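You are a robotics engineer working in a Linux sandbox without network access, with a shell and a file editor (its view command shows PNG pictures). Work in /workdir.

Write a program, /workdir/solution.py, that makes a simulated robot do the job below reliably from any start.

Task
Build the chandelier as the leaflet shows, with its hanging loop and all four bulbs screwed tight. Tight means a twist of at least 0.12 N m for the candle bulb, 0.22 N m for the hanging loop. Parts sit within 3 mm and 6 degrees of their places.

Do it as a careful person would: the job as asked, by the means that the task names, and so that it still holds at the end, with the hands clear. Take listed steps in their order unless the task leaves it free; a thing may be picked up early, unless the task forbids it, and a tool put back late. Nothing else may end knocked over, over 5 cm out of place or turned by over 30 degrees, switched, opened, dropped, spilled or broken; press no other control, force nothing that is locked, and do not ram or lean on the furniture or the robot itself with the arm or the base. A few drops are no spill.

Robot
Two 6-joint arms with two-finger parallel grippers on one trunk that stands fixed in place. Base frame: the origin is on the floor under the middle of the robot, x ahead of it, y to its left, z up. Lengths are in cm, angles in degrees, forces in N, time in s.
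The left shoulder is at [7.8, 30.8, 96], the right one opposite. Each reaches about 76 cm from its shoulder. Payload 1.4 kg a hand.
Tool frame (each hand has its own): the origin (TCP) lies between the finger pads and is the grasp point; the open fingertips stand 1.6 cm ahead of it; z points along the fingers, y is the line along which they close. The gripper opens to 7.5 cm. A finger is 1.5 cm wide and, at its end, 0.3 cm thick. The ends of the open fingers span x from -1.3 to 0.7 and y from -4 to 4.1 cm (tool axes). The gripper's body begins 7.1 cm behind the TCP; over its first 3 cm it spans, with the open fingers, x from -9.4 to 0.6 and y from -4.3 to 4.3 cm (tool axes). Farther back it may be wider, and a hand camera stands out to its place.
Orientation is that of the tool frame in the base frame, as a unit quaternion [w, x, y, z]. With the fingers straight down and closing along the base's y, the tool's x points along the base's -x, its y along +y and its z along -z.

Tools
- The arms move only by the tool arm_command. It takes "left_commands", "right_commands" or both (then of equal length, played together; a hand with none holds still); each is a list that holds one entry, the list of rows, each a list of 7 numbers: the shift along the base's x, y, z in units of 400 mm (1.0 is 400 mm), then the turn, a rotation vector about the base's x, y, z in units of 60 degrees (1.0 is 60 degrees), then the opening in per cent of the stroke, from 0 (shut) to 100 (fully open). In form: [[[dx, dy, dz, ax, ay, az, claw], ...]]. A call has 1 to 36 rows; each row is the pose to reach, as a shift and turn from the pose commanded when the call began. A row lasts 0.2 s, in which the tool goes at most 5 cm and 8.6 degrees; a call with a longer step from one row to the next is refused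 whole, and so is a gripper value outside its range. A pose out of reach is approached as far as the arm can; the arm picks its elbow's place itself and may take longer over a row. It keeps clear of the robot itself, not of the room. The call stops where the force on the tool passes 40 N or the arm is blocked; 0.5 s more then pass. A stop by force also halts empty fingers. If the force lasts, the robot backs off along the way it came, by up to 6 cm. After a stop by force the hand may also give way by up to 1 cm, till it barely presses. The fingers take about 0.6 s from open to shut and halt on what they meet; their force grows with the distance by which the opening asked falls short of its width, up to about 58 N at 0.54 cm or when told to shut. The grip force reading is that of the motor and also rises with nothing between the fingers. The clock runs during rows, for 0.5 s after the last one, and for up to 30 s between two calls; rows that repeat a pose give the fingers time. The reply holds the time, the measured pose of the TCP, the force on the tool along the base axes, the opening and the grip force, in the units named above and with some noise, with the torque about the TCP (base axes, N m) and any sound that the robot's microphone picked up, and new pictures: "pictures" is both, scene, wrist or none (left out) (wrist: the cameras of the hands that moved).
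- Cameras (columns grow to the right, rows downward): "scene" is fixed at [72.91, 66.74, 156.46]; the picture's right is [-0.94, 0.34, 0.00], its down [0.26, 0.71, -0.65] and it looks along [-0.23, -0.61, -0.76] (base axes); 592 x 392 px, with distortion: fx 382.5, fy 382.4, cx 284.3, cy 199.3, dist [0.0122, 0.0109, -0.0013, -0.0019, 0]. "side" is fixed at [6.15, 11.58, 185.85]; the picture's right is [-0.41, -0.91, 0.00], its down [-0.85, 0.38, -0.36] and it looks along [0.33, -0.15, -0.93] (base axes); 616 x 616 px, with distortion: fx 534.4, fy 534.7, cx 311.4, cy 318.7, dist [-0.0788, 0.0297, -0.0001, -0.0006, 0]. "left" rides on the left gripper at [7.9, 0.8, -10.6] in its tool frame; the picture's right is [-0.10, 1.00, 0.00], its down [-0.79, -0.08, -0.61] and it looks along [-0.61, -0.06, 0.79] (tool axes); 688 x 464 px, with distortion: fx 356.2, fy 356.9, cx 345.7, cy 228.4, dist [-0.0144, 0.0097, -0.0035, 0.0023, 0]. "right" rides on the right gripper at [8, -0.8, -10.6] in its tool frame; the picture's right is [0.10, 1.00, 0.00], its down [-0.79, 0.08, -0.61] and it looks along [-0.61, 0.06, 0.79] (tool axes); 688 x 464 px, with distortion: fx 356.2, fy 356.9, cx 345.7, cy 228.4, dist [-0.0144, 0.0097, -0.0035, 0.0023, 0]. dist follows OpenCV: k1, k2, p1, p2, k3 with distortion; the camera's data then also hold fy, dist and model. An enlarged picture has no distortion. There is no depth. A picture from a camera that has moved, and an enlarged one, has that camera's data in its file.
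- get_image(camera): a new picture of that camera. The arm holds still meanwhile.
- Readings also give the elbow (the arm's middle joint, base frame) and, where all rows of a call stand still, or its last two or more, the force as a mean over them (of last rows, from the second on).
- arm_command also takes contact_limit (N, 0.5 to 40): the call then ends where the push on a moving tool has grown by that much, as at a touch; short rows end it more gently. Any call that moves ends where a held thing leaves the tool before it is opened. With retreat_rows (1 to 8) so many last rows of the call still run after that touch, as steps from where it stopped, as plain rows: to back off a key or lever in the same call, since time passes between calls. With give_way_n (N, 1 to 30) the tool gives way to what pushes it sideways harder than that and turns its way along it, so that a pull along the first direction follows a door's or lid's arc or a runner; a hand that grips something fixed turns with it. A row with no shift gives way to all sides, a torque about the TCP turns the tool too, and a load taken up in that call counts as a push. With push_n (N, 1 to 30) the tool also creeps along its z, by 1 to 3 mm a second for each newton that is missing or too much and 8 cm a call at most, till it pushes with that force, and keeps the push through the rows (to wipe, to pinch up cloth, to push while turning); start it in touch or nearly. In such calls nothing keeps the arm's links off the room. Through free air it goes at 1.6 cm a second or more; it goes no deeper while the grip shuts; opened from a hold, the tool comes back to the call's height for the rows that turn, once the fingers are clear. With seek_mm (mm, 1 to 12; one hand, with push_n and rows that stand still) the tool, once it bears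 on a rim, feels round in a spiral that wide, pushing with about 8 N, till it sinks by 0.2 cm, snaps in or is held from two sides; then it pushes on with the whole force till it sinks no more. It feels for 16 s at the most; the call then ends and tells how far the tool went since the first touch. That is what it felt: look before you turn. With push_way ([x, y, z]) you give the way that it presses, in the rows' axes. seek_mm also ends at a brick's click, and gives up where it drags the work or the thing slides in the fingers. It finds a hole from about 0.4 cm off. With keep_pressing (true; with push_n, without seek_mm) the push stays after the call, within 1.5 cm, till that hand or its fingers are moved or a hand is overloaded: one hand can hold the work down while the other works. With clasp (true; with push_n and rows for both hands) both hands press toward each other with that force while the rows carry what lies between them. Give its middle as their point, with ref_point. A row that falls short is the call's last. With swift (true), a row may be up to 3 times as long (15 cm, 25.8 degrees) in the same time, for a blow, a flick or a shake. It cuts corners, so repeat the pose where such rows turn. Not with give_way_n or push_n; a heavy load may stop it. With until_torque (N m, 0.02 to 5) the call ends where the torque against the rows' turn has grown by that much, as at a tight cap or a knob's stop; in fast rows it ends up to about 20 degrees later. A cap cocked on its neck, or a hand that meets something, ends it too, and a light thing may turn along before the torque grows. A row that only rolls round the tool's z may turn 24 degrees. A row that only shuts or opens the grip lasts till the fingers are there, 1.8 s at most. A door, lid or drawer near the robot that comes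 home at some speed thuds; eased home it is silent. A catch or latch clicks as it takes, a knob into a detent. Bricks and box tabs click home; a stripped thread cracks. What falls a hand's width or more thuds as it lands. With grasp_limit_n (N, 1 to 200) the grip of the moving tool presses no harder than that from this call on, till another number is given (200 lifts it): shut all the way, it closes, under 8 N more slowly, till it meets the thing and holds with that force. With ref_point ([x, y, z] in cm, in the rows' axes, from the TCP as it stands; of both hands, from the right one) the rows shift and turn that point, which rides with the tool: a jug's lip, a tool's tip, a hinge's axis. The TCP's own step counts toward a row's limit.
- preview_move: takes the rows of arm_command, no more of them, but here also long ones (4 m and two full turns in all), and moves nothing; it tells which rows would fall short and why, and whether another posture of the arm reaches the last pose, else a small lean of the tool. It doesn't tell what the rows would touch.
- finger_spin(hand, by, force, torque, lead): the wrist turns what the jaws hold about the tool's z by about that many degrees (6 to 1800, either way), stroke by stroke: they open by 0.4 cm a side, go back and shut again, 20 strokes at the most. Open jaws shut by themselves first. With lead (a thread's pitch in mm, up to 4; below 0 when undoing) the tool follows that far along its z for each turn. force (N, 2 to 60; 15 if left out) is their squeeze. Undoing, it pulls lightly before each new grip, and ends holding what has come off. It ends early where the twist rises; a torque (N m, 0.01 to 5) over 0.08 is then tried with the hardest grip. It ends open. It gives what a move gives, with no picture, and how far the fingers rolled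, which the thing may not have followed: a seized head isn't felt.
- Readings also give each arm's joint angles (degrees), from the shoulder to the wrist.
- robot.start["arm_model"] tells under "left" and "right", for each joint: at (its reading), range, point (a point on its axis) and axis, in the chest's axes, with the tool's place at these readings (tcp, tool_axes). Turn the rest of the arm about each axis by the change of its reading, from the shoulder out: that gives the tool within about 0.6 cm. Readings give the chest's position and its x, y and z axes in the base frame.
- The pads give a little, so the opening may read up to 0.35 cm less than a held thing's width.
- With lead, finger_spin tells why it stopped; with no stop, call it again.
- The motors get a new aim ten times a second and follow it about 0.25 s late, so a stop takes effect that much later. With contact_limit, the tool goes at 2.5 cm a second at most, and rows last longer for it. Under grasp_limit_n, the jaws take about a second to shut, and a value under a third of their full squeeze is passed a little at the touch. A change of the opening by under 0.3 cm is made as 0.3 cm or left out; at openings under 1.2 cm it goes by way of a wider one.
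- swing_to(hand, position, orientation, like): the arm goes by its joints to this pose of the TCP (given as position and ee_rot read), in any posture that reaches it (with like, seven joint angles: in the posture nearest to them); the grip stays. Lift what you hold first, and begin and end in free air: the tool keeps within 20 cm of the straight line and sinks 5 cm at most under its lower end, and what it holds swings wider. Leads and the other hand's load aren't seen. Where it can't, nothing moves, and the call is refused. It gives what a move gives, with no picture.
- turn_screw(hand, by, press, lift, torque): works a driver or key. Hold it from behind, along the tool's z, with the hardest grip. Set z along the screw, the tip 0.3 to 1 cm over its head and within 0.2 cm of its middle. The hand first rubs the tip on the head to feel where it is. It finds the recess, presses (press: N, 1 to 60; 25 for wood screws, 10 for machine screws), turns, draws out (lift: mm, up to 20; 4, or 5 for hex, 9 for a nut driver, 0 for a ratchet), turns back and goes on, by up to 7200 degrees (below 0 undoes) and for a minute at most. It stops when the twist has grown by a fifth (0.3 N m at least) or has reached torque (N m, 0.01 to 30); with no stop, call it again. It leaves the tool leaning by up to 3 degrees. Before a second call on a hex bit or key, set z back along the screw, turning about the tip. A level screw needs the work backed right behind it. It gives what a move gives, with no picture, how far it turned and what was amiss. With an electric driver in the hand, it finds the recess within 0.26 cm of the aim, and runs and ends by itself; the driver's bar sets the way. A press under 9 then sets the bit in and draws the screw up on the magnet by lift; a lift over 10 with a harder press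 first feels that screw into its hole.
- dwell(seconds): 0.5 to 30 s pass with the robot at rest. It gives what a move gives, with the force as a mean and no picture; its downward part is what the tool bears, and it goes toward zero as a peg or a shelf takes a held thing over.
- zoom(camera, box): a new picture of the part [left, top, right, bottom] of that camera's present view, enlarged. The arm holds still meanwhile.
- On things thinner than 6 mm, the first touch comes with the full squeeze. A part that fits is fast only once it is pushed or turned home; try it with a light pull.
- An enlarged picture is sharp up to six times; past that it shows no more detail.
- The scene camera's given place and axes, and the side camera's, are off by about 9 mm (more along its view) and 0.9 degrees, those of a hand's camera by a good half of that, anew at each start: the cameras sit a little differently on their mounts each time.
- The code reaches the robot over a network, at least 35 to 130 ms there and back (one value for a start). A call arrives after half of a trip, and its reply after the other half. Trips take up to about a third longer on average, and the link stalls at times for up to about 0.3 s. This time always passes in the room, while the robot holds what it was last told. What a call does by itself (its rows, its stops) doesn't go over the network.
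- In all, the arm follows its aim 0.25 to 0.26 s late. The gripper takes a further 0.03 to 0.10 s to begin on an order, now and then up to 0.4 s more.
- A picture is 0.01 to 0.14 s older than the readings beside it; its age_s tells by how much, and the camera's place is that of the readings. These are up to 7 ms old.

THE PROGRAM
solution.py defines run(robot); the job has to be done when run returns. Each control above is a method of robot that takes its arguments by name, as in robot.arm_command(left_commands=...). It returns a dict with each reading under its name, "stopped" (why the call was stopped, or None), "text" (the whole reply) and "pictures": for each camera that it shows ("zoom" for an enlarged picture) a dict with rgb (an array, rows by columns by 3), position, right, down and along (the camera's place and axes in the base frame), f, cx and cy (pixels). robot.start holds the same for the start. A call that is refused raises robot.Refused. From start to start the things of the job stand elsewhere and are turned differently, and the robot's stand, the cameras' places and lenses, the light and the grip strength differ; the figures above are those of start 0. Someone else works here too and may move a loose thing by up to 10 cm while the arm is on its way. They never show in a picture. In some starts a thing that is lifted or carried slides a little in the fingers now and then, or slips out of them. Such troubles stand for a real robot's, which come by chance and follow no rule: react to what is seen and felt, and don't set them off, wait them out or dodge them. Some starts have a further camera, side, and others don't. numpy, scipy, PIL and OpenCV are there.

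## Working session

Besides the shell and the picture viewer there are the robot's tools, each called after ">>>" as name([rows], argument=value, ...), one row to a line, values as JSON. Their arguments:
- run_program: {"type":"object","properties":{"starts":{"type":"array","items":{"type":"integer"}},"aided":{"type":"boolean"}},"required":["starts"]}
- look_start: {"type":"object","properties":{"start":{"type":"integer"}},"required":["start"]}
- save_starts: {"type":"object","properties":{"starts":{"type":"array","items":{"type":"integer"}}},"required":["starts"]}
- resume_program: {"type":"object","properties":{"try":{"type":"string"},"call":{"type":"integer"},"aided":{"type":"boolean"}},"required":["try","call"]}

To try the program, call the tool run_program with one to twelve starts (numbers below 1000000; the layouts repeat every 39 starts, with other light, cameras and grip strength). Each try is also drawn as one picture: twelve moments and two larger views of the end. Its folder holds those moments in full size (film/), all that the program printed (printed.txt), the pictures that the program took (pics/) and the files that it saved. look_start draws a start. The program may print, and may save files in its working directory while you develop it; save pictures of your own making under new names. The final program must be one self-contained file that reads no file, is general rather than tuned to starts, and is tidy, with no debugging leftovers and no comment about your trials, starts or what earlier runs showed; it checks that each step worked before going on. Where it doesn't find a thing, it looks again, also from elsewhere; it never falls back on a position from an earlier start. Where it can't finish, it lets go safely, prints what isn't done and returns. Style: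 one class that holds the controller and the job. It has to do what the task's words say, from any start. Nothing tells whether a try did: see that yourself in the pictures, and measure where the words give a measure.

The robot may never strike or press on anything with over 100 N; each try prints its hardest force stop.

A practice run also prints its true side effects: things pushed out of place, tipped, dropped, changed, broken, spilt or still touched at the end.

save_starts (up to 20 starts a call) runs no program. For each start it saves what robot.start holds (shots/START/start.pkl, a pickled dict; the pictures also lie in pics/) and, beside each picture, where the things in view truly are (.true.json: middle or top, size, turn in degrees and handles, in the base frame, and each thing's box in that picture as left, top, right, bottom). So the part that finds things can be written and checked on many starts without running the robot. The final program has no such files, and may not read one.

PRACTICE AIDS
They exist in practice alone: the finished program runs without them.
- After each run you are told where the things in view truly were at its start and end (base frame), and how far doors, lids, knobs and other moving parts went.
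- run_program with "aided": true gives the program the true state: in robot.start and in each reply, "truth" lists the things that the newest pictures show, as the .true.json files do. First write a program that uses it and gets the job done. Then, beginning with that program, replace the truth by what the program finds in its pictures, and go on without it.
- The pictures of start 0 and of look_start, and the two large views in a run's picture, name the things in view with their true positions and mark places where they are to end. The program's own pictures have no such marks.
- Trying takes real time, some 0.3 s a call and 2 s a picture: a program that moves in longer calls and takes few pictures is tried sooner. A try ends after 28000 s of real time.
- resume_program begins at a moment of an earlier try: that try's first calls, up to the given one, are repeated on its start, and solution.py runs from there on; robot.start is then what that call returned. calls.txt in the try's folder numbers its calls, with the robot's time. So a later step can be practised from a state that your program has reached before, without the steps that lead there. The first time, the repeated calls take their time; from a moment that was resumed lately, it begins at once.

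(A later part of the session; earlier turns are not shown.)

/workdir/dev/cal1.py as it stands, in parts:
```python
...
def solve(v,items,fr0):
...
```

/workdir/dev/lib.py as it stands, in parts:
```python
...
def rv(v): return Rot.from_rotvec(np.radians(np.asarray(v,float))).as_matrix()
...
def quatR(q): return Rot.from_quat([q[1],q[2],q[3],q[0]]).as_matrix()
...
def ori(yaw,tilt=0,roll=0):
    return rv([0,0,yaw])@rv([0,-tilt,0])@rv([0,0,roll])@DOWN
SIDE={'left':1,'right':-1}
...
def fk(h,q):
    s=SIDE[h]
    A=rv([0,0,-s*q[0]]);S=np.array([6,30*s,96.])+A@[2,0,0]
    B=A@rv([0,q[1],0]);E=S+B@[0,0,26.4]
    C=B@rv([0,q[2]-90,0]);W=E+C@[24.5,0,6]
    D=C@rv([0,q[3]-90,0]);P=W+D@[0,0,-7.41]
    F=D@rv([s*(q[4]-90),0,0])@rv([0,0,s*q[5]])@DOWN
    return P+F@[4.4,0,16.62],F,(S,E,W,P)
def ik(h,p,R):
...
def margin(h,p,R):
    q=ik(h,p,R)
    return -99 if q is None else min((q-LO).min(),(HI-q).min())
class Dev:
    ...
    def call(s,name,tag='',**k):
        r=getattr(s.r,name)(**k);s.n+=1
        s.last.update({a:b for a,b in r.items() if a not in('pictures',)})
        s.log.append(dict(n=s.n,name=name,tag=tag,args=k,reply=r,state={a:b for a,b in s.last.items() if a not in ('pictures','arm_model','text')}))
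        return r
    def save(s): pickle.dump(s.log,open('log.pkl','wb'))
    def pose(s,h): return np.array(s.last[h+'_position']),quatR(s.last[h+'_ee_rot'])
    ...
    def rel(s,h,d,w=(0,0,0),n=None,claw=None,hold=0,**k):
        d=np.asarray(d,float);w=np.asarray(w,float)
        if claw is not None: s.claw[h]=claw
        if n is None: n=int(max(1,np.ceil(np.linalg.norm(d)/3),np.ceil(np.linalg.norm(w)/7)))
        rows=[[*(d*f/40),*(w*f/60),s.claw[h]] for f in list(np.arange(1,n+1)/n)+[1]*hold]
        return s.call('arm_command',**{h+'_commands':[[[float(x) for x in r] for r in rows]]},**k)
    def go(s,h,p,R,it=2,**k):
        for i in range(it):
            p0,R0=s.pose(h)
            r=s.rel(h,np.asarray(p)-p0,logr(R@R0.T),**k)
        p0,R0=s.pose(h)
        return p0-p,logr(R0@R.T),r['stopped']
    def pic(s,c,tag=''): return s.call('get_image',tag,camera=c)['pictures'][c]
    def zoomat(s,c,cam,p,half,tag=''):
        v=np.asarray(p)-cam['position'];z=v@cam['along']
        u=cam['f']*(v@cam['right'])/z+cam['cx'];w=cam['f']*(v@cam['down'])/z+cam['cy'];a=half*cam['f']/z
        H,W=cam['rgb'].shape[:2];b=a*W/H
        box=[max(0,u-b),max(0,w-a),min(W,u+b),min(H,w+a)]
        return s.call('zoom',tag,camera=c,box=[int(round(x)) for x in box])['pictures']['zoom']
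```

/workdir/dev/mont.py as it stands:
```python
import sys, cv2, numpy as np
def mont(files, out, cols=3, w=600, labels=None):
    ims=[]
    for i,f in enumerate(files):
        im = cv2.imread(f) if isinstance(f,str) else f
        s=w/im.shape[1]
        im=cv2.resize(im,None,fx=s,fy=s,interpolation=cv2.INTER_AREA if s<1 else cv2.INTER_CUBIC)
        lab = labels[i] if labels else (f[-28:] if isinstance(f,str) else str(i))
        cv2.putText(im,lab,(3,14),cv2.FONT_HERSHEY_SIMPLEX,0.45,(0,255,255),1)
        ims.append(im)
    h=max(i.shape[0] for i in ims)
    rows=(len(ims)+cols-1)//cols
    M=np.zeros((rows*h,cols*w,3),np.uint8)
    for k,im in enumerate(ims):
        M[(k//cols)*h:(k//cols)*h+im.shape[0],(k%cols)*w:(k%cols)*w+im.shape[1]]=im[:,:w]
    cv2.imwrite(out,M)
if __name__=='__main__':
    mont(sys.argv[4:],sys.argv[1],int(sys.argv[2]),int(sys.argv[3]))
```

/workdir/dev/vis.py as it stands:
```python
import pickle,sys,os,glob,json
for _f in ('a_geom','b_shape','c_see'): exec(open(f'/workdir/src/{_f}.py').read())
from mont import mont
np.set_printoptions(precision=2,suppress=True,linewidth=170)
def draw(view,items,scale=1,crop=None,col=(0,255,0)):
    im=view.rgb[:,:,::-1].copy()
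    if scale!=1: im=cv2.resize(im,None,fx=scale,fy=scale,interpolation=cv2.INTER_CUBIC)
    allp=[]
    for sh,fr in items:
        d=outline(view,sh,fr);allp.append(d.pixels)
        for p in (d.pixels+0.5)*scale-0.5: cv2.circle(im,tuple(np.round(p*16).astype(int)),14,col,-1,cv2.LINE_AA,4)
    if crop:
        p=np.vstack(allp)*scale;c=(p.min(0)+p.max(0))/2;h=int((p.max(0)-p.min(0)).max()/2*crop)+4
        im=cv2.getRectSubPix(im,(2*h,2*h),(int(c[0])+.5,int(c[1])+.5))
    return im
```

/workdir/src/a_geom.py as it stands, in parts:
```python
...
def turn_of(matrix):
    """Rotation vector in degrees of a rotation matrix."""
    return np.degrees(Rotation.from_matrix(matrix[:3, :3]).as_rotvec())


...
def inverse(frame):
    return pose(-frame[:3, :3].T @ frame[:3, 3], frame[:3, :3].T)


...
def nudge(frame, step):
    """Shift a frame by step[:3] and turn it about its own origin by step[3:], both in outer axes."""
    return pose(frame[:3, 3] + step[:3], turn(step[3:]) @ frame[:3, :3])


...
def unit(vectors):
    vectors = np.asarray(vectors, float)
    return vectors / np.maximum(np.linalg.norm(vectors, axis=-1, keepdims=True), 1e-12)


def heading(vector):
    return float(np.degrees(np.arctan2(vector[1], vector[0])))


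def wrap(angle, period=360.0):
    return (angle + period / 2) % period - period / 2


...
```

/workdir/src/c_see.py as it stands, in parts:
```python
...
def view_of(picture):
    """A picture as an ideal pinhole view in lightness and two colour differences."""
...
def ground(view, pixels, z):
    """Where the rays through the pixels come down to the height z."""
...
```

View /workdir/dev/m1.png

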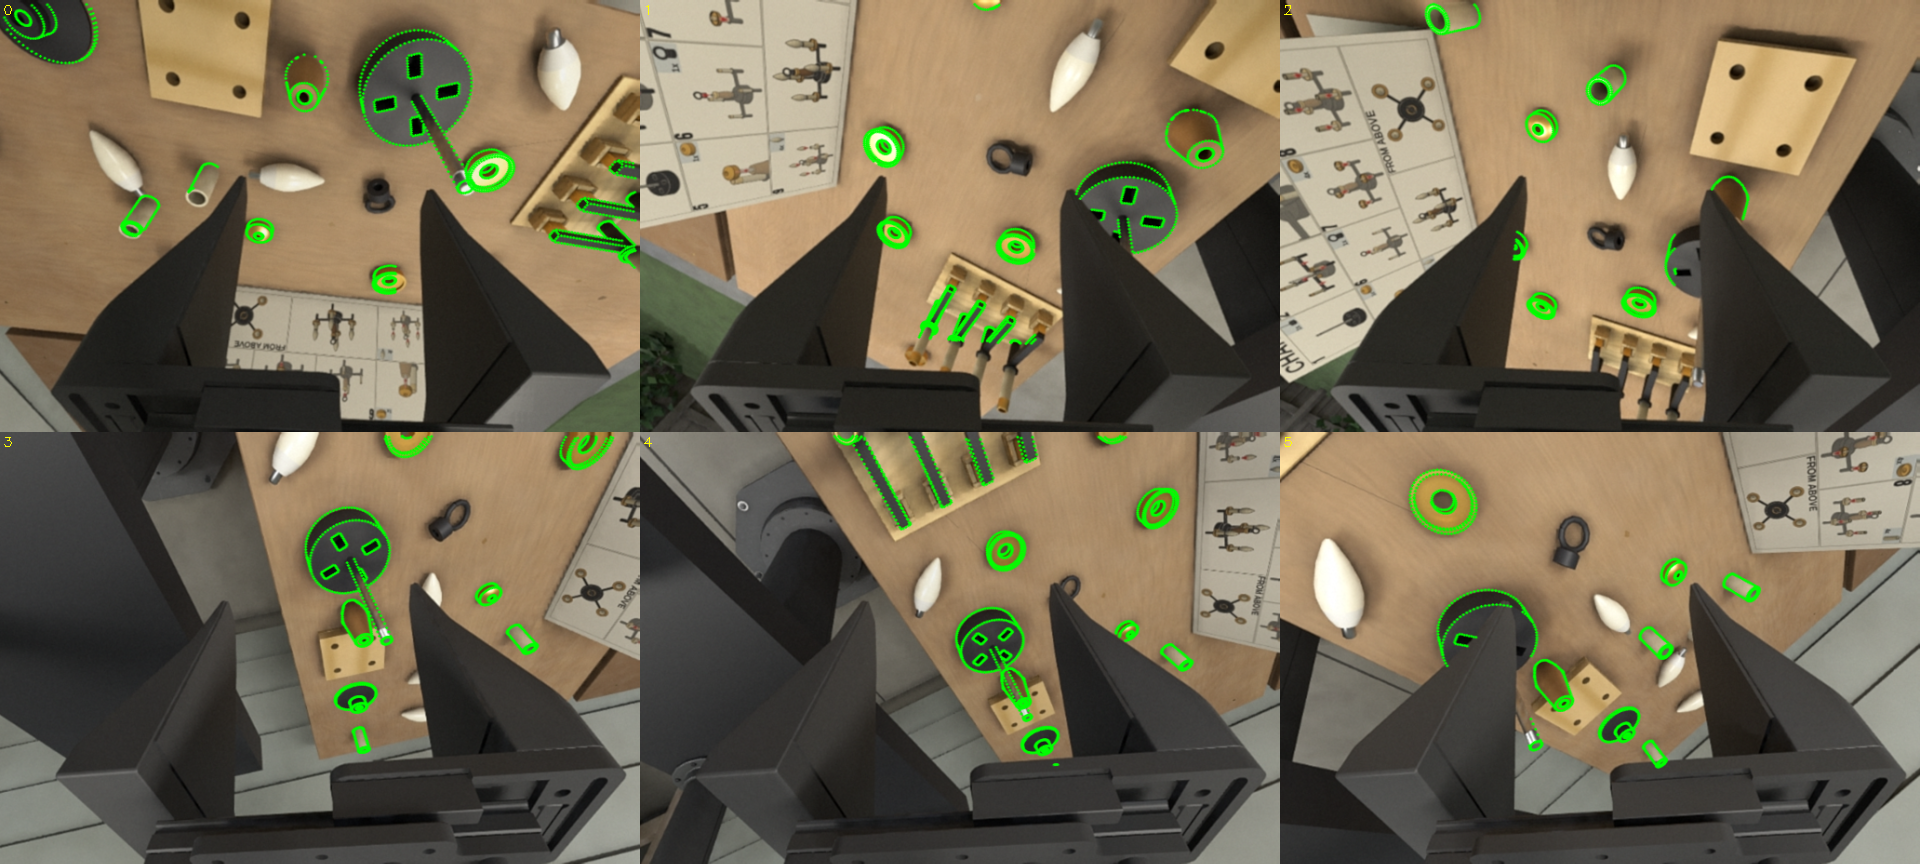

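```bash
cd /workdir/dev; cat > cal2.py <<'EOF'
from vis import *
from lib import fk,SIDE
from scipy.optimize import least_squares
O=pickle.load(open('cal1.pkl','rb'))
# previous joint angles
for s in (0,6,11):
    L=pickle.load(open(f'../runs/005_start{s}/log.pkl','rb'))
    for h in SIDE:
        qs=[np.delete(e['state'][h+'_joint angles'],2) for e in L];sg=np.zeros(6);m={}
        for a,b in zip(qs,qs[1:]):
            sg=np.clip(sg+(b-a)/0.14,-1,1);m[tuple(b)]=sg.copy()
        for o in O:
            if o['s']==s and o['h']==h: o['sg']=m[tuple(o['q'])]
def model(o,x,use):
    q=o['q'];h=o['h'];p,R,(S,E,W,Pp)=fk(h,q)
    az=np.arctan2(Pp[1]-30*SIDE[h],Pp[0]-6);e=np.array([np.cos(az),np.sin(az),0]);com=Pp+R[:,2]*5
    r=lambda a,b:(a-b)@e/30
    tau=np.array([0,1.0*r(com,S)+1.2*r(W,S)/2+1.2*r(E,S),r(com,E)+0.6*r(W,E),r(com,W),R[:,2]@np.cross(Z,e)*.3,0])
    dq=x[:6]+x[12:18]*o['sg']*use[0]+x[18:24]*tau*use[1]
    p1,R1,_=fk(h,q+dq);T=pose(p1,R1)@inverse(pose(p,R))@o['tool']
    T=nudge(pose(),x[24:30]*use[2]*np.r_[1,1,1,1,1,1])@T
    return T@nudge(inverse(o['tool'])@o['cam0'],x[6:12])
pickle.dump(O,open('cal1b.pkl','wb'))
for use in((0,0,0),(1,0,0),(1,1,0),(1,1,1)):
  print('use',use)
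  for s in (0,6,11):
    for h in SIDE:
        oo=[o for o in O if o['s']==s and o['h']==h and o['score']>0.36 and o['n']>4]
        def res(x): return np.r_[np.concatenate([gap(model(o,x,use),o['cam'])/[.05,.05,.05,.1,.1,.1] for o in oo]),x[:6]/3,x[6:9]/.4,x[9:12]/.5,x[12:]/1]
        r=least_squares(res,np.zeros(30),loss='soft_l1');x=r.x
        e=np.array([gap(model(o,x,use),o['cam']) for o in oo])
        print(s,h[0],len(oo),'rms',np.median(np.abs(e),0)*1.48,'dq',x[:6],'mount',x[6:12],*(['bl',x[12:18]] if use==(1,1,0) else []),*(['sag',x[19:23]] if use[1] else []),*(['base',x[24:]] if use[2] else []))
EOF
time python3 cal2.py
```

```text
use (0, 0, 0)
0 l 41 rms [0.13 0.17 0.15 0.31 0.17 0.23] dq [-1.18  0.86 -0.7   2.19 -0.37  1.64] mount [-0.76  0.11  0.22 -0.64 -0.28 -0.1 ]
0 r 38 rms [0.1  0.44 0.37 0.74 0.1  0.19] dq [ 1.22 -2.01  1.18 -1.45  1.07 -0.71] mount [ 0.   -0.51  0.75  0.06 -0.37  0.03]
6 l 42 rms [0.07 0.12 0.16 0.53 0.14 0.17] dq [ 0.17  0.23  0.63 -0.24  1.34  2.06] mount [-0.35 -0.36 -0.18 -0.05 -0.27  0.05]
6 r 35 rms [0.08 0.29 0.3  0.26 0.09 0.17] dq [-0.85  1.91 -1.32  2.41 -0.87 -1.52] mount [-0.17  0.22  0.06 -0.05 -0.34 -0.12]
11 l 29 rms [0.07 0.13 0.07 0.17 0.12 0.17] dq [-0.68  0.8  -0.33  1.5  -1.11 -3.36] mount [-0.66  0.49 -0.2  -0.07  0.02 -0.1 ]
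11 r 35 rms [0.06 0.06 0.11 0.15 0.09 0.11] dq [-0.82 -0.47  1.2  -1.02 -1.82  1.97] mount [-0.02  0.22 -0.51 -0.1  -0.29 -0.05]
use (1, 0, 0)
0 l 41 rms [0.1  0.07 0.1  0.31 0.15 0.06] dq [-1.22  0.91 -0.93  2.49 -0.31  1.64] mount [-0.76  0.09  0.3  -0.59 -0.35 -0.05]
0 r 38 rms [0.09 0.48 0.33 0.65 0.14 0.16] dq [ 1.21 -2.06  1.07 -1.27  1.   -0.72] mount [ 0.01 -0.51  0.83  0.11 -0.32  0.02]
6 l 42 rms [0.07 0.13 0.13 0.45 0.15 0.1 ] dq [ 0.19  0.25  0.47 -0.08  1.38  2.08] mount [-0.34 -0.35 -0.11  0.02 -0.31  0.05]
6 r 35 rms [0.07 0.28 0.29 0.23 0.15 0.11] dq [-0.8   1.91 -1.36  2.47 -0.84 -1.49] mount [-0.19  0.23  0.08 -0.04 -0.33 -0.11]
11 l 29 rms [0.05 0.08 0.07 0.16 0.13 0.07] dq [-0.67  0.82 -0.48  1.64 -1.06 -3.38] mount [-0.68  0.45 -0.14  0.   -0.01 -0.08]
11 r 35 rms [0.07 0.06 0.09 0.15 0.06 0.04] dq [-0.82 -0.44  1.22 -1.08 -1.83  1.97] mount [ 0.    0.22 -0.53 -0.09 -0.26 -0.05]
use (1, 1, 0)
0 l 41 rms [0.1  0.06 0.11 0.21 0.12 0.05] dq [-1.21  1.02 -1.06  2.3  -0.42  1.64] mount [-0.75  0.09  0.42 -0.65 -0.24 -0.06] bl [-0.16 -0.05 -0.01 -0.12  0.08 -0.02] sag [-0.05 -0.15  4.15 -0.34]
0 r 38 rms [0.08 0.47 0.19 0.41 0.23 0.17] dq [ 1.22 -2.94  1.88 -0.91  0.87 -0.68] mount [ 0.   -0.52  1.12  0.17 -0.25  0.01] bl [-0.04  0.01 -0.05 -0.08 -0.24 -0.02] sag [ 0.5  -0.97  3.24 -0.53]
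6 l 42 rms [0.05 0.09 0.09 0.41 0.16 0.09] dq [ 0.2  -0.34  0.59 -0.23  1.34  2.08] mount [-0.37 -0.29 -0.09 -0.   -0.18  0.06] bl [-0.13  0.    0.02 -0.    0.07 -0.  ] sag [ 0.24 -0.02  1.61  0.08]
6 r 35 rms [0.06 0.29 0.08 0.17 0.07 0.11] dq [-0.79  1.83 -9.27  3.15 -0.82 -1.5 ] mount [-0.19  0.21  0.18 -0.02 -0.33 -0.1 ] bl [-0.16 -0.02  0.04  0.08 -0.05 -0.04] sag [ 0.05  5.28 -3.45 -0.05]
11 l 29 rms [0.05 0.07 0.08 0.16 0.12 0.06] dq [-0.68  0.81  0.78  1.46 -1.08 -3.39] mount [-0.68  0.45 -0.16 -0.03 -0.01 -0.08] bl [-0.14 -0.    0.01 -0.1   0.01 -0.  ] sag [ 0.01 -0.88  1.42  0.32]
11 r 35 rms [0.08 0.06 0.08 0.14 0.1  0.04] dq [-0.82 -0.72  0.53 -0.92 -1.85  1.96] mount [-0.01  0.22 -0.44 -0.09 -0.24 -0.05] bl [-0.1  -0.05 -0.04  0.01 -0.04 -0.04] sag [0.14 0.37 0.31 0.03]
use (1, 1, 1)
0 l 41 rms [0.04 0.04 0.04 0.06 0.04 0.05] dq [-0.73  0.2   0.25  2.34 -0.4   2.69] mount [-0.77 -0.07  0.47 -0.71 -0.18 -0.  ] sag [ 0.22  0.08  2.68 -0.18] base [ 2.64 -0.22  0.13 -0.33 -1.1  -0.48]
0 r 38 rms [0.04 0.06 0.04 0.08 0.08 0.06] dq [-0.11  1.14 -1.34 -0.91  0.28 -1.49] mount [ 0.02 -0.59  0.4   0.05 -0.34  0.08] sag [ 0.06 -0.02 -0.07 -0.31] base [ 1.19 -0.1  -0.8  -0.08 -1.34  0.4 ]
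6 l 42 rms [0.04 0.06 0.05 0.11 0.08 0.05] dq [-0.37  0.77  0.47 -0.31  0.67  2.14] mount [-0.36 -0.29 -0.15 -0.09 -0.16  0.03] sag [ 0.19  0.46  0.69 -0.26] base [ 2.51  0.02 -0.07 -0.08 -1.52 -0.49]
6 r 35 rms [0.03 0.03 0.06 0.04 0.06 0.05] dq [-0.76  0.51 -0.39  2.9  -1.27 -0.96] mount [-0.04  0.29  0.03 -0.18 -0.19 -0.1 ] sag [0.14 0.26 1.11 0.06] base [ 2.64 -0.43 -0.6  -0.23 -1.02  0.38]
11 l 29 rms [0.06 0.04 0.05 0.07 0.09 0.05] dq [-0.66  0.14  2.44  1.05 -1.37 -2.86] mount [-0.62  0.4  -0.17 -0.18  0.13 -0.05] sag [ 0.18 -0.89  2.09 -0.14] base [ 1.97  0.    0.09 -0.05 -0.89 -0.43]
11 r 35 rms [0.03 0.03 0.05 0.05 0.07 0.05] dq [-0.82  0.38 -2.47  0.16 -1.79  2.25] mount [-0.1   0.25 -0.25 -0.13 -0.06 -0.03] sag [ 0.15  1.45 -0.32  0.59] base [ 0.95  0.22 -0.19  0.32 -0.73  0.31]
real	2m16.423s
user	2m16.296s
sys	0m0.240s
```

```bash
cd /workdir/dev; cat > cal3.py <<'EOF'
from vis import *
from lib import fk,SIDE
O=pickle.load(open('cal1b.pkl','rb'))
def jac(o,T):
    h=o['h'];s=SIDE[h];q=o['q'];p,R,(S,E,W,Pp)=fk(h,q);c=T[:3,3]
    az=np.arctan2(Pp[1]-30*s,Pp[0]-6);e=np.array([np.cos(az),np.sin(az),0]);n=np.cross(Z,e);B=np.array([6,30*s,92.])
    yawax=s*np.cross(n,unit(W-Pp));ax=[-s*Z,n,n,n,yawax,-s*R[:,2]];pt=[B,S,E,W,Pp,Pp]
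    tw=lambda a,p_:np.r_[np.radians(np.cross(a,c-p_)),a]
    Jq=np.array([tw(a,b) for a,b in zip(ax,pt)]).T
    com=Pp+R[:,2]*3
    tq=lambda k,masses:sum(m*np.cross(x-pt[k],-Z*9.8)@ax[k] for m,x in masses)/100
    hand=[(0.9,com),(0.4,W)];fore=[(0.9,(E+W)/2)];up=[(1.4,(S+E)/2)]
    tau=np.array([0,tq(1,hand+fore+up),tq(2,hand+fore),tq(3,hand),tq(4,hand[:1]),0])
    tr=lambda a:np.r_[a,0,0,0]
    Rt=o['tool'][:3,:3]
    return dict(dq=Jq,baset=np.array([tr(a) for a in np.eye(3)]).T,baser=np.array([tw(a,B) for a in(X,Y)]).T,
      mt=np.array([tr(a) for a in Rt.T]).T,mr=np.array([tw(a,c) for a in Rt.T]).T,bl=Jq*o['sg'],sag=(Jq*tau)[:,1:5],
      link=np.array([tr(unit(E-S)),tr(unit(W-E)),tr(unit(Pp-W)),tr(n)]).T,gain=Jq*(q-[0,0,90,60,90,0])/90,twist=np.array([tw(e,S),tw(unit(E-S),E),tw(unit(W-E),W)]).T)
sig=dict(dq=1.5,baset=0.4,baser=1,mt=0.4,mr=0.4,bl=0.15,sag=0.15,link=0.15,gain=0.3,twist=0.3)
def fit(oo,use):
    sg=np.concatenate([np.full(jac(oo[0],oo[0]['cam0'])[k].shape[1],sig[k]) for k in use]);x=np.zeros(len(sg));w=[np.ones(6)]*len(oo)
    def model(o,x):
        T=o['cam0']
        for k in range(3):
            J=jac(o,T);J=np.hstack([J[k] for k in use]);T=nudge(T,J@x/3) if k<9 else T
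        return T,J
    for it in range(4):
        H=np.diag(1/sg**2);g=-x/sg**2;E=[]
        for o in oo:
            T,J=model(o,x);r=gap(o['cam'],T);sd=np.array([.04,.04,.04,.07,.07,.07]);ww=1/sd**2/(1+((r/sd)**2).mean()/3*(it>1));H+=J.T@(J*ww[:,None]);g+=J.T@(ww*r);E.append(r)
        x+=np.linalg.solve(H,g)
    i=0;d={}
    for k in use: n=jac(oo[0],oo[0]['cam0'])[k].shape[1];d[k]=x[i:i+n];i+=n
    return np.array(E),d
base=['dq','baset','baser','mt','mr','bl']
for use in(base,base+['sag'],base+['sag','link'],base+['sag','gain'],base+['sag','twist']):
  print(use);tot=[]
  for s in (0,6,11):
    for h in SIDE:
        oo=[o for o in O if o['s']==s and o['h']==h and o['score']>0.36 and o['n']>4]
        E,d=fit(oo,use);tot.append(E)
        if use==base+['sag']: print(s,h[0],*[f'{k}{v}' for k,v in d.items()])
  print(np.round(np.median(np.abs(np.vstack(tot)),0)*1.48,3).tolist())
EOF
time python3 cal3.py
```

```text
['dq', 'baset', 'baser', 'mt', 'mr', 'bl']
[0.049, 0.055, 0.062, 0.068, 0.102, 0.058]
['dq', 'baset', 'baser', 'mt', 'mr', 'bl', 'sag']
0 l dq[-0.24  0.15 -0.24  2.46 -0.32  2.47] baset[1.15 0.29 0.02] baser[-0.31 -1.13] mt[-0.79 -0.09  0.42] mr[-0.66 -0.21 -0.25] bl[-0.16 -0.04 -0.    0.   -0.03 -0.03] sag[ 0.08  0.15  0.55 -0.  ]
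0 r dq[ 0.28  1.15 -1.09 -1.    0.3  -1.44] baset[-0.76  0.07 -0.59] baser[-0.09 -1.34] mt[-0.   -0.61  0.39] mr[ 0.03 -0.33  0.03] bl[-0.11 -0.01 -0.01 -0.02 -0.02 -0.03] sag[ 0.02 -0.05 -0.01 -0.01]
6 l dq[ 0.12  0.77  0.61 -0.27  0.67  2.04] baset[ 0.34  0.12 -0.01] baser[-0.05 -1.52] mt[-0.37 -0.31 -0.17] mr[-0.06 -0.18 -0.09] bl[-0.14 -0.01  0.02  0.01 -0.02 -0.03] sag[0.06 0.11 0.13 0.01]
6 r dq[-0.41  0.55 -0.69  2.92 -1.31 -0.97] baset[ 1.19 -0.02 -0.4 ] baser[-0.25 -0.98] mt[-0.04  0.3  -0.02] mr[-0.19 -0.21 -0.05] bl[-0.13 -0.02  0.01  0.02 -0.   -0.01] sag[ 0.04  0.14  0.35 -0.  ]
11 l dq[-0.23  0.18  1.68  1.29 -1.43 -2.7 ] baset[0.8  0.07 0.02] baser[-0.05 -0.94] mt[-0.65  0.41 -0.23] mr[-0.12  0.13  0.08] bl[-0.15 -0.02 -0.02 -0.03 -0.04 -0.01] sag[ 0.06 -0.14  0.27  0.01]
11 r dq[-0.51  0.42 -1.48 -0.05 -1.85  2.19] baset[-0.04 -0.3  -0.22] baser[ 0.28 -0.77] mt[-0.12  0.27 -0.27] mr[-0.15 -0.08  0.03] bl[-0.13 -0.02 -0.01  0.   -0.02 -0.03] sag[0.04 0.29 0.   0.02]
[0.042, 0.043, 0.057, 0.067, 0.077, 0.049]
['dq', 'baset', 'baser', 'mt', 'mr', 'bl', 'sag', 'link']
[0.039, 0.041, 0.052, 0.064, 0.073, 0.049]
['dq', 'baset', 'baser', 'mt', 'mr', 'bl', 'sag', 'gain']
[0.039, 0.043, 0.05, 0.068, 0.066, 0.043]
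['dq', 'baset', 'baser', 'mt', 'mr', 'bl', 'sag', 'twist']
[0.04, 0.045, 0.056, 0.067, 0.066, 0.051]
real	0m14.246s
user	0m14.386s
sys	0m0.048s
```

```bash
cd /workdir/dev; cat > fr1.py <<'EOF'
from lib import *
for s in (0,6):
    L=pickle.load(open(f'../runs/005_start{s}/log.pkl','rb'));st=pickle.load(open(f'../runs/005_start{s}/start.pkl','rb'))
    for h in SIDE:
        M=[]
        for e in L:
            if e['name']=='get_image' and e['args']['camera']==h:
                p=e['reply']['pictures'][h];R=quatR(e['state'][h+'_ee_rot']);M.append(np.r_[R.T@(p['position']-np.array(e['state'][h+'_position'])),R.T@p['along']*57])
        print(s,h,np.mean(M,0),np.std(M,0))
        p=np.array(st[h+'_position']);R=quatR(st[h+'_ee_rot']);q0=ik(h,p,R);rows=[]
        for e in L:
            if e['name']=='arm_command' and h+'_commands' in e['args']:
                r=np.array(e['args'][h+'_commands'][0][-1]);p=p+r[:3]*40;R=rv(r[3:6]*60)@R
                qc=ik(h,p,R);qm=ik(h,e['state'][h+'_position'],quatR(e['state'][h+'_ee_rot']))
                rows.append(np.r_[qm-q0,qc-qm]);q0=qm
        rows=np.array(rows)
        for sg in(1,-1):
            print('  ',sg,[f"{np.mean(rows[rows[:,j]*sg>2,6+j]):.2f}±{np.std(rows[rows[:,j]*sg>2,6+j]):.2f}" for j in range(6)], [f"{np.mean(rows[(rows[:,j]*sg>.2)&(rows[:,j]*sg<2),6+j]):.2f}" for j in range(6)])
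L=pickle.load(open(f'../runs/004_start0/log.pkl','rb'));st=pickle.load(open(f'../runs/005_start0/start.pkl','rb'));h='right'
p=np.array(st[h+'_position']);R=quatR(st[h+'_ee_rot']);q0=ik(h,p,R)
for e in L[:40]:
    r=np.array(e['args'][h+'_commands'][0][-1]);p=p+r[:3]*40;R=rv(r[3:6]*60)@R
    qc=ik(h,p,R);qm=ik(h,e['state'][h+'_position'],quatR(e['state'][h+'_ee_rot']));print((qm-q0)[:4],(qc-qm)[:4]);q0=qm
EOF
python3 fr1.py 2>/dev/null
```

```text
0 left [  7.95   0.71 -10.67 -34.67  -3.44  45.12] [0.05 0.03 0.02 0.04 0.07 0.03]
   1 ['0.23±0.14', '0.48±0.20', '0.14±0.37', '0.33±0.26', '0.07±0.02', '0.40±0.18'] ['0.27', '0.33', '0.28', '0.09', '0.05', '0.34']
   -1 ['-0.21±0.14', '-0.23±0.43', '-0.50±0.31', '-0.26±0.16', '0.01±0.11', '-0.35±0.14'] ['-0.21', '-0.68', '-0.20', '-0.22', '-0.15', '-0.23']
0 right [  7.98  -0.77 -10.63 -34.73   3.39  45.07] [0.04 0.06 0.02 0.06 0.05 0.04]
   1 ['0.21±0.13', '0.40±0.22', '0.31±0.21', '0.20±0.22', '0.05±0.19', '0.36±0.15'] ['0.18', '0.44', '0.38', '0.26', '0.11', '0.31']
   -1 ['-0.18±0.10', '-0.36±0.24', '-0.47±0.18', '-0.27±0.21', '-0.12±0.18', '-0.22±0.19'] ['-0.19', '-0.61', '-0.28', '-0.17', '-0.12', '-0.32']
6 left [  7.94   0.73 -10.66 -34.72  -3.4   45.08] [0.03 0.03 0.03 0.04 0.04 0.03]
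   1 ['0.13±0.12', '0.43±0.26', '0.17±0.52', '0.26±0.32', '0.26±0.01', '0.21±0.20'] ['0.14', '0.56', '0.36', '0.15', '-0.01', '0.28']
   -1 ['-0.35±0.19', '-0.33±0.42', '-0.47±0.47', '-0.41±0.24', '0.29±0.00', '-0.36±0.14'] ['-0.30', '-0.74', '-0.44', '-0.12', '-0.22', '-0.36']
6 right [  7.97  -0.77 -10.63 -34.73   3.4   45.07] [0.03 0.04 0.02 0.03 0.06 0.03]
   1 ['0.21±0.17', '0.46±0.24', '0.43±0.12', '0.40±0.30', '0.09±0.26', '0.22±0.20'] ['0.11', '0.22', '0.52', '0.20', '0.09', '0.13']
   -1 ['-0.20±0.22', '-0.46±0.29', '-0.49±0.23', '-0.37±0.27', '-0.07±0.16', '-0.29±0.21'] ['-0.22', '-0.74', '-0.17', '-0.29', '-0.26', '-0.30']
[ 49.98  12.23 -12.38   0.37] [ 0.01  0.58 -0.53  0.11]
[-0.11  0.57 -0.33 -0.12] [ 0.13  0.59 -0.74  0.35]
[ 0.11 -0.11 -0.17  0.17] [ 0.15  0.72 -0.77  0.42]
[ 0.01  0.34 -0.47  0.44] [ 0.15  0.5  -0.33  0.05]
[-0.01  0.19 -0.1  -0.1 ] [ 0.12  0.66 -0.69  0.26]
[-0.01  0.32 -0.56  0.24] [ 0.1   0.69 -0.6   0.14]
[-0.04  0.56 -0.7   0.14] [ 0.1   0.48 -0.37  0.12]
[-0.02  0.21 -0.23 -0.09] [ 0.09  0.63 -0.62  0.33]
[-0.06  0.43 -0.49  0.17] [ 0.11  0.55 -0.61  0.28]
[ 0.01  0.26 -0.47  0.09] [ 0.07  0.65 -0.63  0.32]
[ 0.    0.31 -0.56  0.25] [ 0.03  0.7  -0.56  0.21]
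[-0.01  0.27 -0.26 -0.02] [ 0.01  0.78 -0.8   0.36]
[0. 0. 0. 0.] [ 0.04  0.42 -0.3   0.22]
[ 0.02 -0.02  0.03 -0.01] [0.06 0.08 0.16 0.1 ]
[ 0.05 -0.04  0.53 -0.02] [ 0.05 -0.23  0.11 -0.01]
[-0.04 -0.11  0.44 -0.12] [ 0.12 -0.48  0.15 -0.01]
[ 0.08 -0.13  0.2   0.06] [ 0.07 -0.7   0.42 -0.19]
[-0.02 -0.34  0.43 -0.09] [ 0.12 -0.72  0.46 -0.22]
[ 0.03 -0.24  0.32  0.03] [ 0.13 -0.83  0.61 -0.36]
[-0.01 -0.37  0.56 -0.19] [ 0.18 -0.81  0.51 -0.28]
[ 0.26 -0.16  0.19 -0.03] [ 0.16 -0.6   0.25 -0.24]
[ 0.1   0.02 -0.05  0.03] [ 0.31 -0.57  0.23 -0.25]
[ 0.26  0.01  0.04 -0.04] [ 0.29 -0.52  0.12 -0.19]
[ 0.3  -0.04 -0.01  0.06] [ 0.23 -0.42  0.06 -0.22]
[ 0.22  0.11 -0.08  0.08] [ 0.25 -0.47  0.06 -0.29]
[ 0.25  0.02 -0.07  0.05] [ 0.24 -0.43  0.05 -0.32]
[ 0.23 -0.15  0.15 -0.12] [ 0.25 -0.22 -0.18 -0.18]
[ 0.1   0.1  -0.11  0.01] [ 0.39 -0.25 -0.16 -0.17]
[-0.05  0.01 -0.01  0.  ] [ 0.2  -0.33 -0.06 -0.2 ]
[-0.09 -0.05  0.06 -0.02] [ 0.05 -0.34 -0.04 -0.2 ]
[-0.03  0.05 -0.09  0.06] [-0.16 -0.45  0.12 -0.28]
[-0.05 -0.01  0.02 -0.  ] [-0.35 -0.5   0.19 -0.29]
[-0.35  0.01  0.01 -0.02] [-0.24 -0.56  0.25 -0.29]
[-0.26 -0.06  0.06  0.  ] [-0.23 -0.56  0.27 -0.31]
[-0.28 -0.02  0.05 -0.03] [-0.19 -0.59  0.29 -0.3 ]
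[-0.17  0.03 -0.02 -0.01] [-0.27 -0.68  0.38 -0.3 ]
[-0.03 -0.04 -0.06  0.1 ] [-0.24 -0.6   0.04 -0.05]
[-0.06 -0.08  0.09 -0.  ] [-0.18 -0.47 -0.44  0.31]
[ 0.02  0.08 -0.38  0.41] [-0.2  -0.5  -0.47  0.26]
[ 0.01  0.06 -0.49  0.32] [-0.21 -0.51 -0.39  0.3 ]
```

```bash
cd /workdir; cat > src/d_arm.py <<'EOF'
# ---------------------------------------------------------------- the arms

SIDE = {"left": 1, "right": -1}
OTHER = {"left": "right", "right": "left"}
LOWEST = np.array([-148.0, -88.0, 24.0, -88.0, 2.0, -118.0])
HIGHEST = np.array([173.0, 118.0, 175.0, 88.0, 178.0, 118.0])
UPPER_ARM, FOREARM, WRIST, HAND = 26.4, np.array([24.5, 0.0, 6.0]), 7.41, np.array([4.4, 0.0, 16.62])
STROKE = 7.5
# The errors of an arm: joint zeros (6), shift (3) and tilt (2) of its foot, sag of the pitch joints (3),
# play of the first joint, shift (3) and turn (3) of the camera on its mount.
ERROR_MEAN = np.r_[np.zeros(11), 0.04, 0.1, 0.2, 0.135, np.zeros(6)]
ERROR_SPREAD = np.r_[0.5, 0.8, 1.2, 1.8, 1.4, 2.2, 0.8, 0.4, 0.5, 0.5, 1.2, 0.03, 0.1, 0.2, 0.02,
                     0.45, 0.45, 0.45, 0.35, 0.35, 0.35]


def about(axis, angles):
    """Rotation matrices about the x (0), y (1) or z (2) axis for an array of angles."""
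    angles = np.radians(np.asarray(angles, float))
    result = np.zeros(angles.shape + (3, 3))
    i, j = (axis + 1) % 3, (axis + 2) % 3
    result[..., axis, axis] = 1
    result[..., i, i] = result[..., j, j] = np.cos(angles)
    result[..., j, i] = np.sin(angles)
    result[..., i, j] = -np.sin(angles)
    return result


def poses(places, axes):
    places, axes = np.asarray(places, float), np.asarray(axes, float)
    result = np.zeros(np.broadcast_shapes(places.shape[:-1], axes.shape[:-2]) + (4, 4))
    result[..., :3, :3], result[..., :3, 3], result[..., 3, 3] = axes, places, 1
    return result


def foot(hand):
    return np.array([6.0, 30.0 * SIDE[hand], 96.0])


def links(hand, joints):
    """The frames of upper arm, forearm, wrist and tool for joint angles (any leading dimensions)."""
    q = np.moveaxis(np.asarray(joints, float), -1, 0)
    side = SIDE[hand]
    slew = about(2, -side * q[0])
    upper = slew @ about(1, q[1])
    fore = upper @ about(1, q[2] - 90)
    wrist = fore @ about(1, q[3] - 90)
    tool = wrist @ about(0, side * (q[4] - 90)) @ about(2, side * q[5]) @ DOWN
    shoulder = foot(hand) + 2.0 * slew[..., 0]
    elbow = shoulder + UPPER_ARM * upper[..., 2]
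    pitch = elbow + fore @ FOREARM
    knuckle = pitch - WRIST * wrist[..., 2]
    return poses(shoulder, upper), poses(elbow, fore), poses(pitch, wrist), poses(knuckle + tool @ HAND, tool)


def joints_for(hand, tool):
    """Joint angles for tool poses; past the arm's reach the elbow's angle falls below its range."""
    side = SIDE[hand]
    knuckle = tool[..., :3, 3] - tool[..., :3, :3] @ HAND - foot(hand)
    slew = np.degrees(np.arctan2(knuckle[..., 1], knuckle[..., 0]))
    local = about(2, -slew) @ tool[..., :3, :3] @ DOWN
    pitch = np.arctan2(local[..., 0, 2], local[..., 2, 2])
    yaw = -np.arcsin(np.clip(local[..., 1, 2], -1, 1))
    roll = np.arctan2(local[..., 1, 0], local[..., 1, 1])
    out = np.hypot(knuckle[..., 0], knuckle[..., 1]) - 2.0 + WRIST * np.sin(pitch)
    up = knuckle[..., 2] + WRIST * np.cos(pitch)
    span = np.hypot(out, up)
    cosine = (UPPER_ARM ** 2 + span ** 2 - FOREARM @ FOREARM) / (2 * UPPER_ARM * span)
    lean = np.arctan2(out, up) - np.arccos(np.clip(cosine, -1, 1))
    fore = np.arctan2(FOREARM[2], FOREARM[0]) - np.arctan2(up - UPPER_ARM * np.cos(lean), out - UPPER_ARM * np.sin(lean))
    angles = np.degrees([lean, fore - lean, pitch - fore, side * yaw, side * roll])
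    return np.stack([-side * slew, angles[0], wrap(angles[1]) + 90, wrap(angles[2] + 90), angles[3] + 90, angles[4]], -1)


def joint_room(joints):
    return np.minimum(joints - LOWEST, HIGHEST - joints).min(-1)


def joint_errors(hand, joints, errors, play):
    """How far the joints truly stand from their readings."""
    upper, fore, wrist, tool = links(hand, joints)
    places = [frame[..., :3, 3] for frame in (upper, fore, wrist)] + [tool[..., :3, 3] - tool[..., :3, :3] @ (HAND - 3 * Z)]
    out = [(place * about(2, -SIDE[hand] * joints[..., 0])[..., 0]).sum(-1) * 0.098 for place in places]
    masses = [(1.4, (out[0] + out[1]) / 2), (0.9, (out[1] + out[2]) / 2), (0.4, out[2]), (0.9, out[3])]
    result = np.zeros(np.shape(joints)) + errors[:6]
    result[..., 0] -= errors[14] * play
    for k, first in enumerate((0, 1, 3)):
        result[..., k + 1] += errors[11 + k] * sum(mass * (place - out[k]) for mass, place in masses[first:])
    return result


def foot_error(hand, errors):
    return nudge(pose(foot(hand)), np.r_[errors[6:11], 0]) @ pose(-foot(hand))


def true_tool(hand, joints, errors, play=0.0):
    """Where the tool truly is at these joint readings."""
    return foot_error(hand, errors) @ links(hand, joints + joint_errors(hand, joints, errors, play))[3]


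def readings_for(hand, tool, errors, play=0.0):
    """The joint readings at which the tool truly has these poses."""
    joints = joints_for(hand, inverse(foot_error(hand, errors)) @ tool)
    return joints - joint_errors(hand, joints - errors[:6], errors, play)


def aim(yaw, tilt=0.0, lean=0.0):
    """Tool axes: fingers down, tilted forward along the heading yaw, and leant about that heading."""
    return about(2, yaw) @ about(0, lean) @ about(1, -np.asarray(tilt)) @ DOWN


EOF
cd dev; sed -i "s/'c_see')/'c_see','d_arm')/" vis.py
cat > cal4.py <<'EOF'
from vis import *
O=pickle.load(open('cal1b.pkl','rb'))
MOUNT={h:np.mean([inverse(o['tool'])@o['cam0'] for o in O if o['h']==h],0) for h in SIDE}
for h in SIDE:
    u,_,v=np.linalg.svd(MOUNT[h][:3,:3]);MOUNT[h][:3,:3]=u@v;print(h,MOUNT[h][:3,3].round(3).tolist(),turn_of(MOUNT[h]).round(2).tolist())
CAL={}
for src in('cam','tool'):
 tot=[]
 for s in (0,6,11):
  for h in SIDE:
    oo=[o for o in O if o['s']==s and o['h']==h and o['score']>0.36 and o['n']>4]
    tl=np.array([o['cam0']@inverse(MOUNT[h]) for o in oo])
    if src=='tool': tl[:,:3,3]=[o['tool'][:3,3] for o in oo]
    Q=joints_for(h,tl);pl=np.array([o['sg'][0] for o in oo]);x=ERROR_MEAN.copy()
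    def res(x): return np.array([gap(t,o['cam']) for t,o in zip(true_tool(h,Q,x,pl)@nudge(MOUNT[h],x[15:]),oo)])
    for it in range(4):
        r=res(x);J=np.array([(res(x+1e-3*e)-r).ravel()/1e-3 for e in np.eye(21)]).T
        sd=np.array([.04,.04,.04,.07,.07,.07]);w=(1/sd**2/(1+((r/sd)**2).mean(1,keepdims=True)/3*(it>1))).ravel()
        x-=np.linalg.solve(J.T@(J*w[:,None])+np.diag(ERROR_SPREAD**-2),J.T@(w*r.ravel())+(x-ERROR_MEAN)/ERROR_SPREAD**2)
    CAL[s,h]=x;tot.append(res(x))
    if src=='tool':print(s,h,x)
 print(src,np.round(np.median(np.abs(np.vstack(tot)),0)*1.48,3).tolist())
pickle.dump((CAL,MOUNT),open('CAL.pkl','wb'))
T=true_tool('left',Q[:3],x,1);print(readings_for('left',T,x,1)-Q[:3])
EOF
python3 cal4.py
```

```text
left [7.952, 0.755, -10.654] [-28.4, -31.38, 91.76]
right [7.961, -0.774, -10.623] [-30.57, -27.7, 81.11]
cam [0.042, 0.047, 0.058, 0.065, 0.081, 0.055]
0 left [-0.25  0.15 -0.02  2.42 -0.4   2.63  0.95  0.33  0.12 -0.29 -1.09  0.07  0.1   0.76  0.15 -0.8  -0.05  0.53 -0.69 -0.22 -0.07]
0 right [ 0.31  1.13 -1.6  -0.76  0.31 -1.42 -0.91  0.05 -0.7  -0.05 -1.36  0.02  0.02  0.07  0.11 -0.01 -0.62  0.44  0.04 -0.33  0.04]
6 left [ 0.14  0.79  0.65 -0.28  0.67  2.12  0.17  0.12  0.06 -0.05 -1.5   0.06  0.1   0.24  0.14 -0.37 -0.28 -0.09 -0.06 -0.18 -0.02]
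6 right [-0.4   0.54 -0.48  2.97 -1.27 -1.01  1.09 -0.   -0.44 -0.24 -1.    0.04  0.09  0.46  0.12 -0.06  0.29  0.   -0.18 -0.2  -0.06]
11 left [-0.28  0.21  1.28  1.4  -1.37 -2.85  0.78  0.05 -0.05 -0.06 -0.95  0.05 -0.07  0.46  0.14 -0.63  0.46 -0.24 -0.15  0.1   0.01]
11 right [-0.51  0.41 -1.06 -0.08 -1.88  2.23 -0.06 -0.3  -0.23  0.24 -0.82  0.03  0.21  0.04  0.12 -0.12  0.26 -0.25 -0.16 -0.08  0.02]
tool [0.045, 0.049, 0.057, 0.067, 0.082, 0.052]
[[ 0. -0.  0.  0.  0.  0.]
 [-0. -0.  0.  0.  0. -0.]
 [-0. -0.  0.  0.  0. -0.]]
```

```bash
cd /workdir/dev; cat >> vis.py <<'EOF'
def loadview(path,corr=None):
    j=json.load(open(path[:-4]+'.json'));j['rgb']=cv2.imread(path)[:,:,::-1].copy();v=view_of(j)
    if corr is not None: v.frame=nudge(v.frame,np.array(corr))
    return v
EOF
python3 - <<'EOF'
from vis import *
c=[0.07,0.02,-0.77,-0.04,-0.14,0.43]
v=loadview('../runs/002_start0/pics/007_zoom.png',c)
print('bulb',ground(v,[[160,152],[297,87]],75.3),'loop',ground(v,[[20,170],[62,200]],75),'block',ground(v,[[340,195],[507,127],[597,285],[427,363]],76),'holes',ground(v,[[393,213],[491,172],[544,266],[444,308]],76))
v=loadview('../runs/002_start0/pics/000_side.png',c)
print('leaf',ground(v,[[202,248],[358,183]],74),'table',ground(v,[[60,503],[460,72]],74))
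EOF
cat > e3.py <<'EOF'
import sys; sys.path.insert(0,'/workdir/dev')
from lib import *
def run(robot):
    D=Dev(robot);st=robot.start['pictures'];h='right'
    def goj(h,p,R,zmin=99):
        for part in range(4):
            q0=D.q(h);q1=ik(h,p,R)
            if np.abs(q1-q0).max()>50 :
                pm,Rm,_=fk(h,q0+(q1-q0)*45/np.abs(q1-q0).max());pm[2]=max(pm[2],zmin);D.go(h,pm,Rm,it=1)
        return D.go(h,p,R,it=1,hold=1)
    sc=st['scene']
    for k in range(4): print(D.pic(h)['position'])
    p=np.array([40,-12,106.])
    los=p+[0,0,6]-sc['position'];los/=np.linalg.norm(los)
    for ax,sg in((1,1),(0,-1),(0,1),(2,1)):
        best=None
        for a in range(0,360,10):
          for s2 in ((1,-1) if ax==1 else (sg,)):
            e=np.eye(3)[ax]*s2;R0=Rot.align_vectors([los],[e])[0].as_matrix();R=rv(los*a)@R0
            m=min(margin(h,p,R),15)-R[2,2]*10
            if best is None or m>best[0]: best=(m,R)
        print(ax,best[0])
        if best[0]<3: continue
        goj(h,p,best[1],104)
        for cl in(100,0):
            D.rel(h,[0,0,0],claw=cl,hold=4)
            D.zoomat('scene',sc,p+best[1]@[-1,0,-10],17,tag=f'hand{ax}{cl}')
        D.rel(h,[0,0,0],claw=100,hold=3)
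    goj(h,[35,-50,102],ori(0));goj(h,[44,-52,86],ori(-30,0),80)
    for cl in(100,70,40,15,0,100):
        D.rel(h,[0,0,0],claw=cl,hold=4);D.pic(h,f'fing{cl}');D.call('zoom',f'fingz{cl}',camera=h,box=[200,130,500,332])
    goj(h,[40,-45,99],ori(0))
    def look(h,name,c,yaws,half,dist=9,tilt=0):
        for yaw in yaws:
            R=ori(yaw,tilt);p=np.array(c)-R@[-0.5,0,2]-R@np.array([-.61,0,.79])*dist
            if margin(h,p,R)<3: print('skip',name,yaw);continue
            goj(h,np.r_[p[:2],99],R if margin(h,np.r_[p[:2],99],R)>0 else ori(yaw,tilt)) ;goj(h,p,R,80);cam=D.pic(h,name);D.zoomat(h,cam,c,half,tag=name);D.rel(h,[0,0,99-p[2]])
    look(h,'bulb',[47.5,-20.5,75.5],(0,-70),5.5,12)
    look(h,'bulb',[47.5,-20.5,75.5],(0,),5.5,14,25)
    look(h,'loop',[49.5,-7,75],(-10,100),4,12)
    look(h,'loop',[49.5,-7,75],(10,),4,14,25)
    look(h,'block',[37,-29,76],(-60,0),8,12)
    goj(h,[25,-45,101],ori(0));h='left'
    look(h,'arm',[33.5,19,79],(0,-50),8,13,20)
    look(h,'arm',[33.5,21,79],(0,),8,13,35)
    look(h,'cup',[48,45.9,75],(20,),4.5,4,30)
    look(h,'cup',[48,45.9,75],(0,),4.5,4,0)
    D.save()
EOF
cp e3.py ../solution.py
```

```text
bulb [[ 48.92 -14.75  75.3 ]
 [ 49.46 -24.03  75.3 ]] loop [[51.32 -6.8  75.  ]
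 [48.57 -8.28 75.  ]] block [[ 41.94 -22.98  76.  ]
 [ 41.85 -33.94  76.  ]
 [ 31.01 -33.87  76.  ]
 [ 30.78 -22.81  76.  ]] holes [[ 39.68 -25.28  76.  ]
 [ 39.68 -31.7   76.  ]
 [ 33.26 -31.67  76.  ]
 [ 33.31 -25.23  76.  ]]
leaf [[ 72.39  10.49  74.  ]
 [ 73.94 -30.92  74.  ]] table [[ 30.13  55.14  74.  ]
 [ 95.07 -71.81  74.  ]]
```

>>> run_program(starts=[0])

```text
start 0: the program crashed; ended at 72 s after 66 calls; force stops 0; side effects: none; picture: runs/006_start0/film.png
truly, at the start (base frame, cm): chandelier hub middle [36.3, -8.4, 83.2], turned 24.0 degrees; chandelier arm middle [33.5, 20.9, 80.7], turned 90.0 degrees; candle cup middle [61.3, 13.6, 74.8], turned -15.0 degrees; candle sleeve middle [68.5, -33.2, 76.6], turned -89.0 degrees; chandelier arm middle [38.7, 20.9, 80.7], turned 90.0 degrees; candle cup middle [48.0, 45.9, 74.8], turned 95.0 degrees; candle sleeve middle [51.6, -29.0, 76.6], turned -50.0 degrees; chandelier arm middle [43.9, 20.9, 80.7], turned 90.0 degrees; candle cup middle [66.3, -0.5, 74.8], turned 49.0 degrees; candle sleeve middle [36.9, -58.6, 76.6], turned -65.0 degrees; chandelier arm middle [49.1, 20.9, 80.7], turned 90.0 degrees; candle cup middle [43.8, 4.5, 74.8], turned -42.0 degrees; candle sleeve middle [58.5, -37.4, 76.6], turned 82.0 degrees; hub cover middle [36.7, -43.9, 75.5], turned -35.0 degrees; oak column middle [36.8, -19.1, 77.9], turned 99.0 degrees; brass collar middle [60.1, -22.1, 74.8], turned 79.0 degrees
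truly, at the end (base frame, cm): chandelier hub middle [36.3, -8.4, 83.2], turned 24.0 degrees; chandelier arm middle [33.5, 20.9, 80.7], turned 90.0 degrees; candle cup middle [61.3, 13.6, 74.8], turned -15.0 degrees; candle sleeve middle [68.5, -33.2, 76.6], turned -89.0 degrees; chandelier arm middle [38.7, 20.9, 80.7], turned 90.0 degrees; candle cup middle [48.0, 45.9, 74.8], turned 95.0 degrees; candle sleeve middle [51.6, -29.0, 76.6], turned -50.0 degrees; chandelier arm middle [43.9, 20.9, 80.7], turned 90.0 degrees; candle cup middle [66.3, -0.5, 74.8], turned 49.0 degrees; candle sleeve middle [36.9, -58.6, 76.6], turned -65.0 degrees; chandelier arm middle [49.1, 20.9, 80.7], turned 90.0 degrees; candle cup middle [43.8, 4.5, 74.8], turned -42.0 degrees; candle sleeve middle [58.5, -37.4, 76.6], turned 82.0 degrees; hub cover middle [36.7, -43.9, 75.5], turned -35.0 degrees; oak column middle [36.8, -19.1, 77.9], turned 99.0 degrees; brass collar middle [60.1, -22.1, 74.8], turned 79.0 degrees
[ 15.22 -50.12 111.69]
[ 15.23 -50.12 111.69]
[ 15.23 -50.12 111.69]
[ 15.23 -50.12 111.69]
1 23.842784206107172
0 4.683325234618335
0 23.74395063488174
2 -94.37970302835525
Traceback (most recent call last):
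  File "solution.py", line 40, in run
    look(h,'loop',[49.5,-7,75],(-10,100),4,12)
    ~~~~^^^^^^^^^^^^^^^^^^^^^^^^^^^^^^^^^^^^^^
  File "solution.py", line 37, in look
    goj(h,np.r_[p[:2],99],R if margin(h,np.r_[p[:2],99],R)>0 else ori(yaw,tilt)) ;goj(h,p,R,80);cam=D.pic(h,name);D.zoomat(h,cam,c,half,tag=name);D.rel(h,[0,0,99-p[2]])
    ~~~^^^^^^^^^^^^^^^^^^^^^^^^^^^^^^^^^^^^^^^^^^^^^^^^^^^^^^^^^^^^^^^^^^^^^^^^^
  File "solution.py", line 8, in goj
    if np.abs(q1-q0).max()>50 :
              ~~^~~
TypeError: unsupported operand type(s) for -: 'NoneType' and 'float'
```

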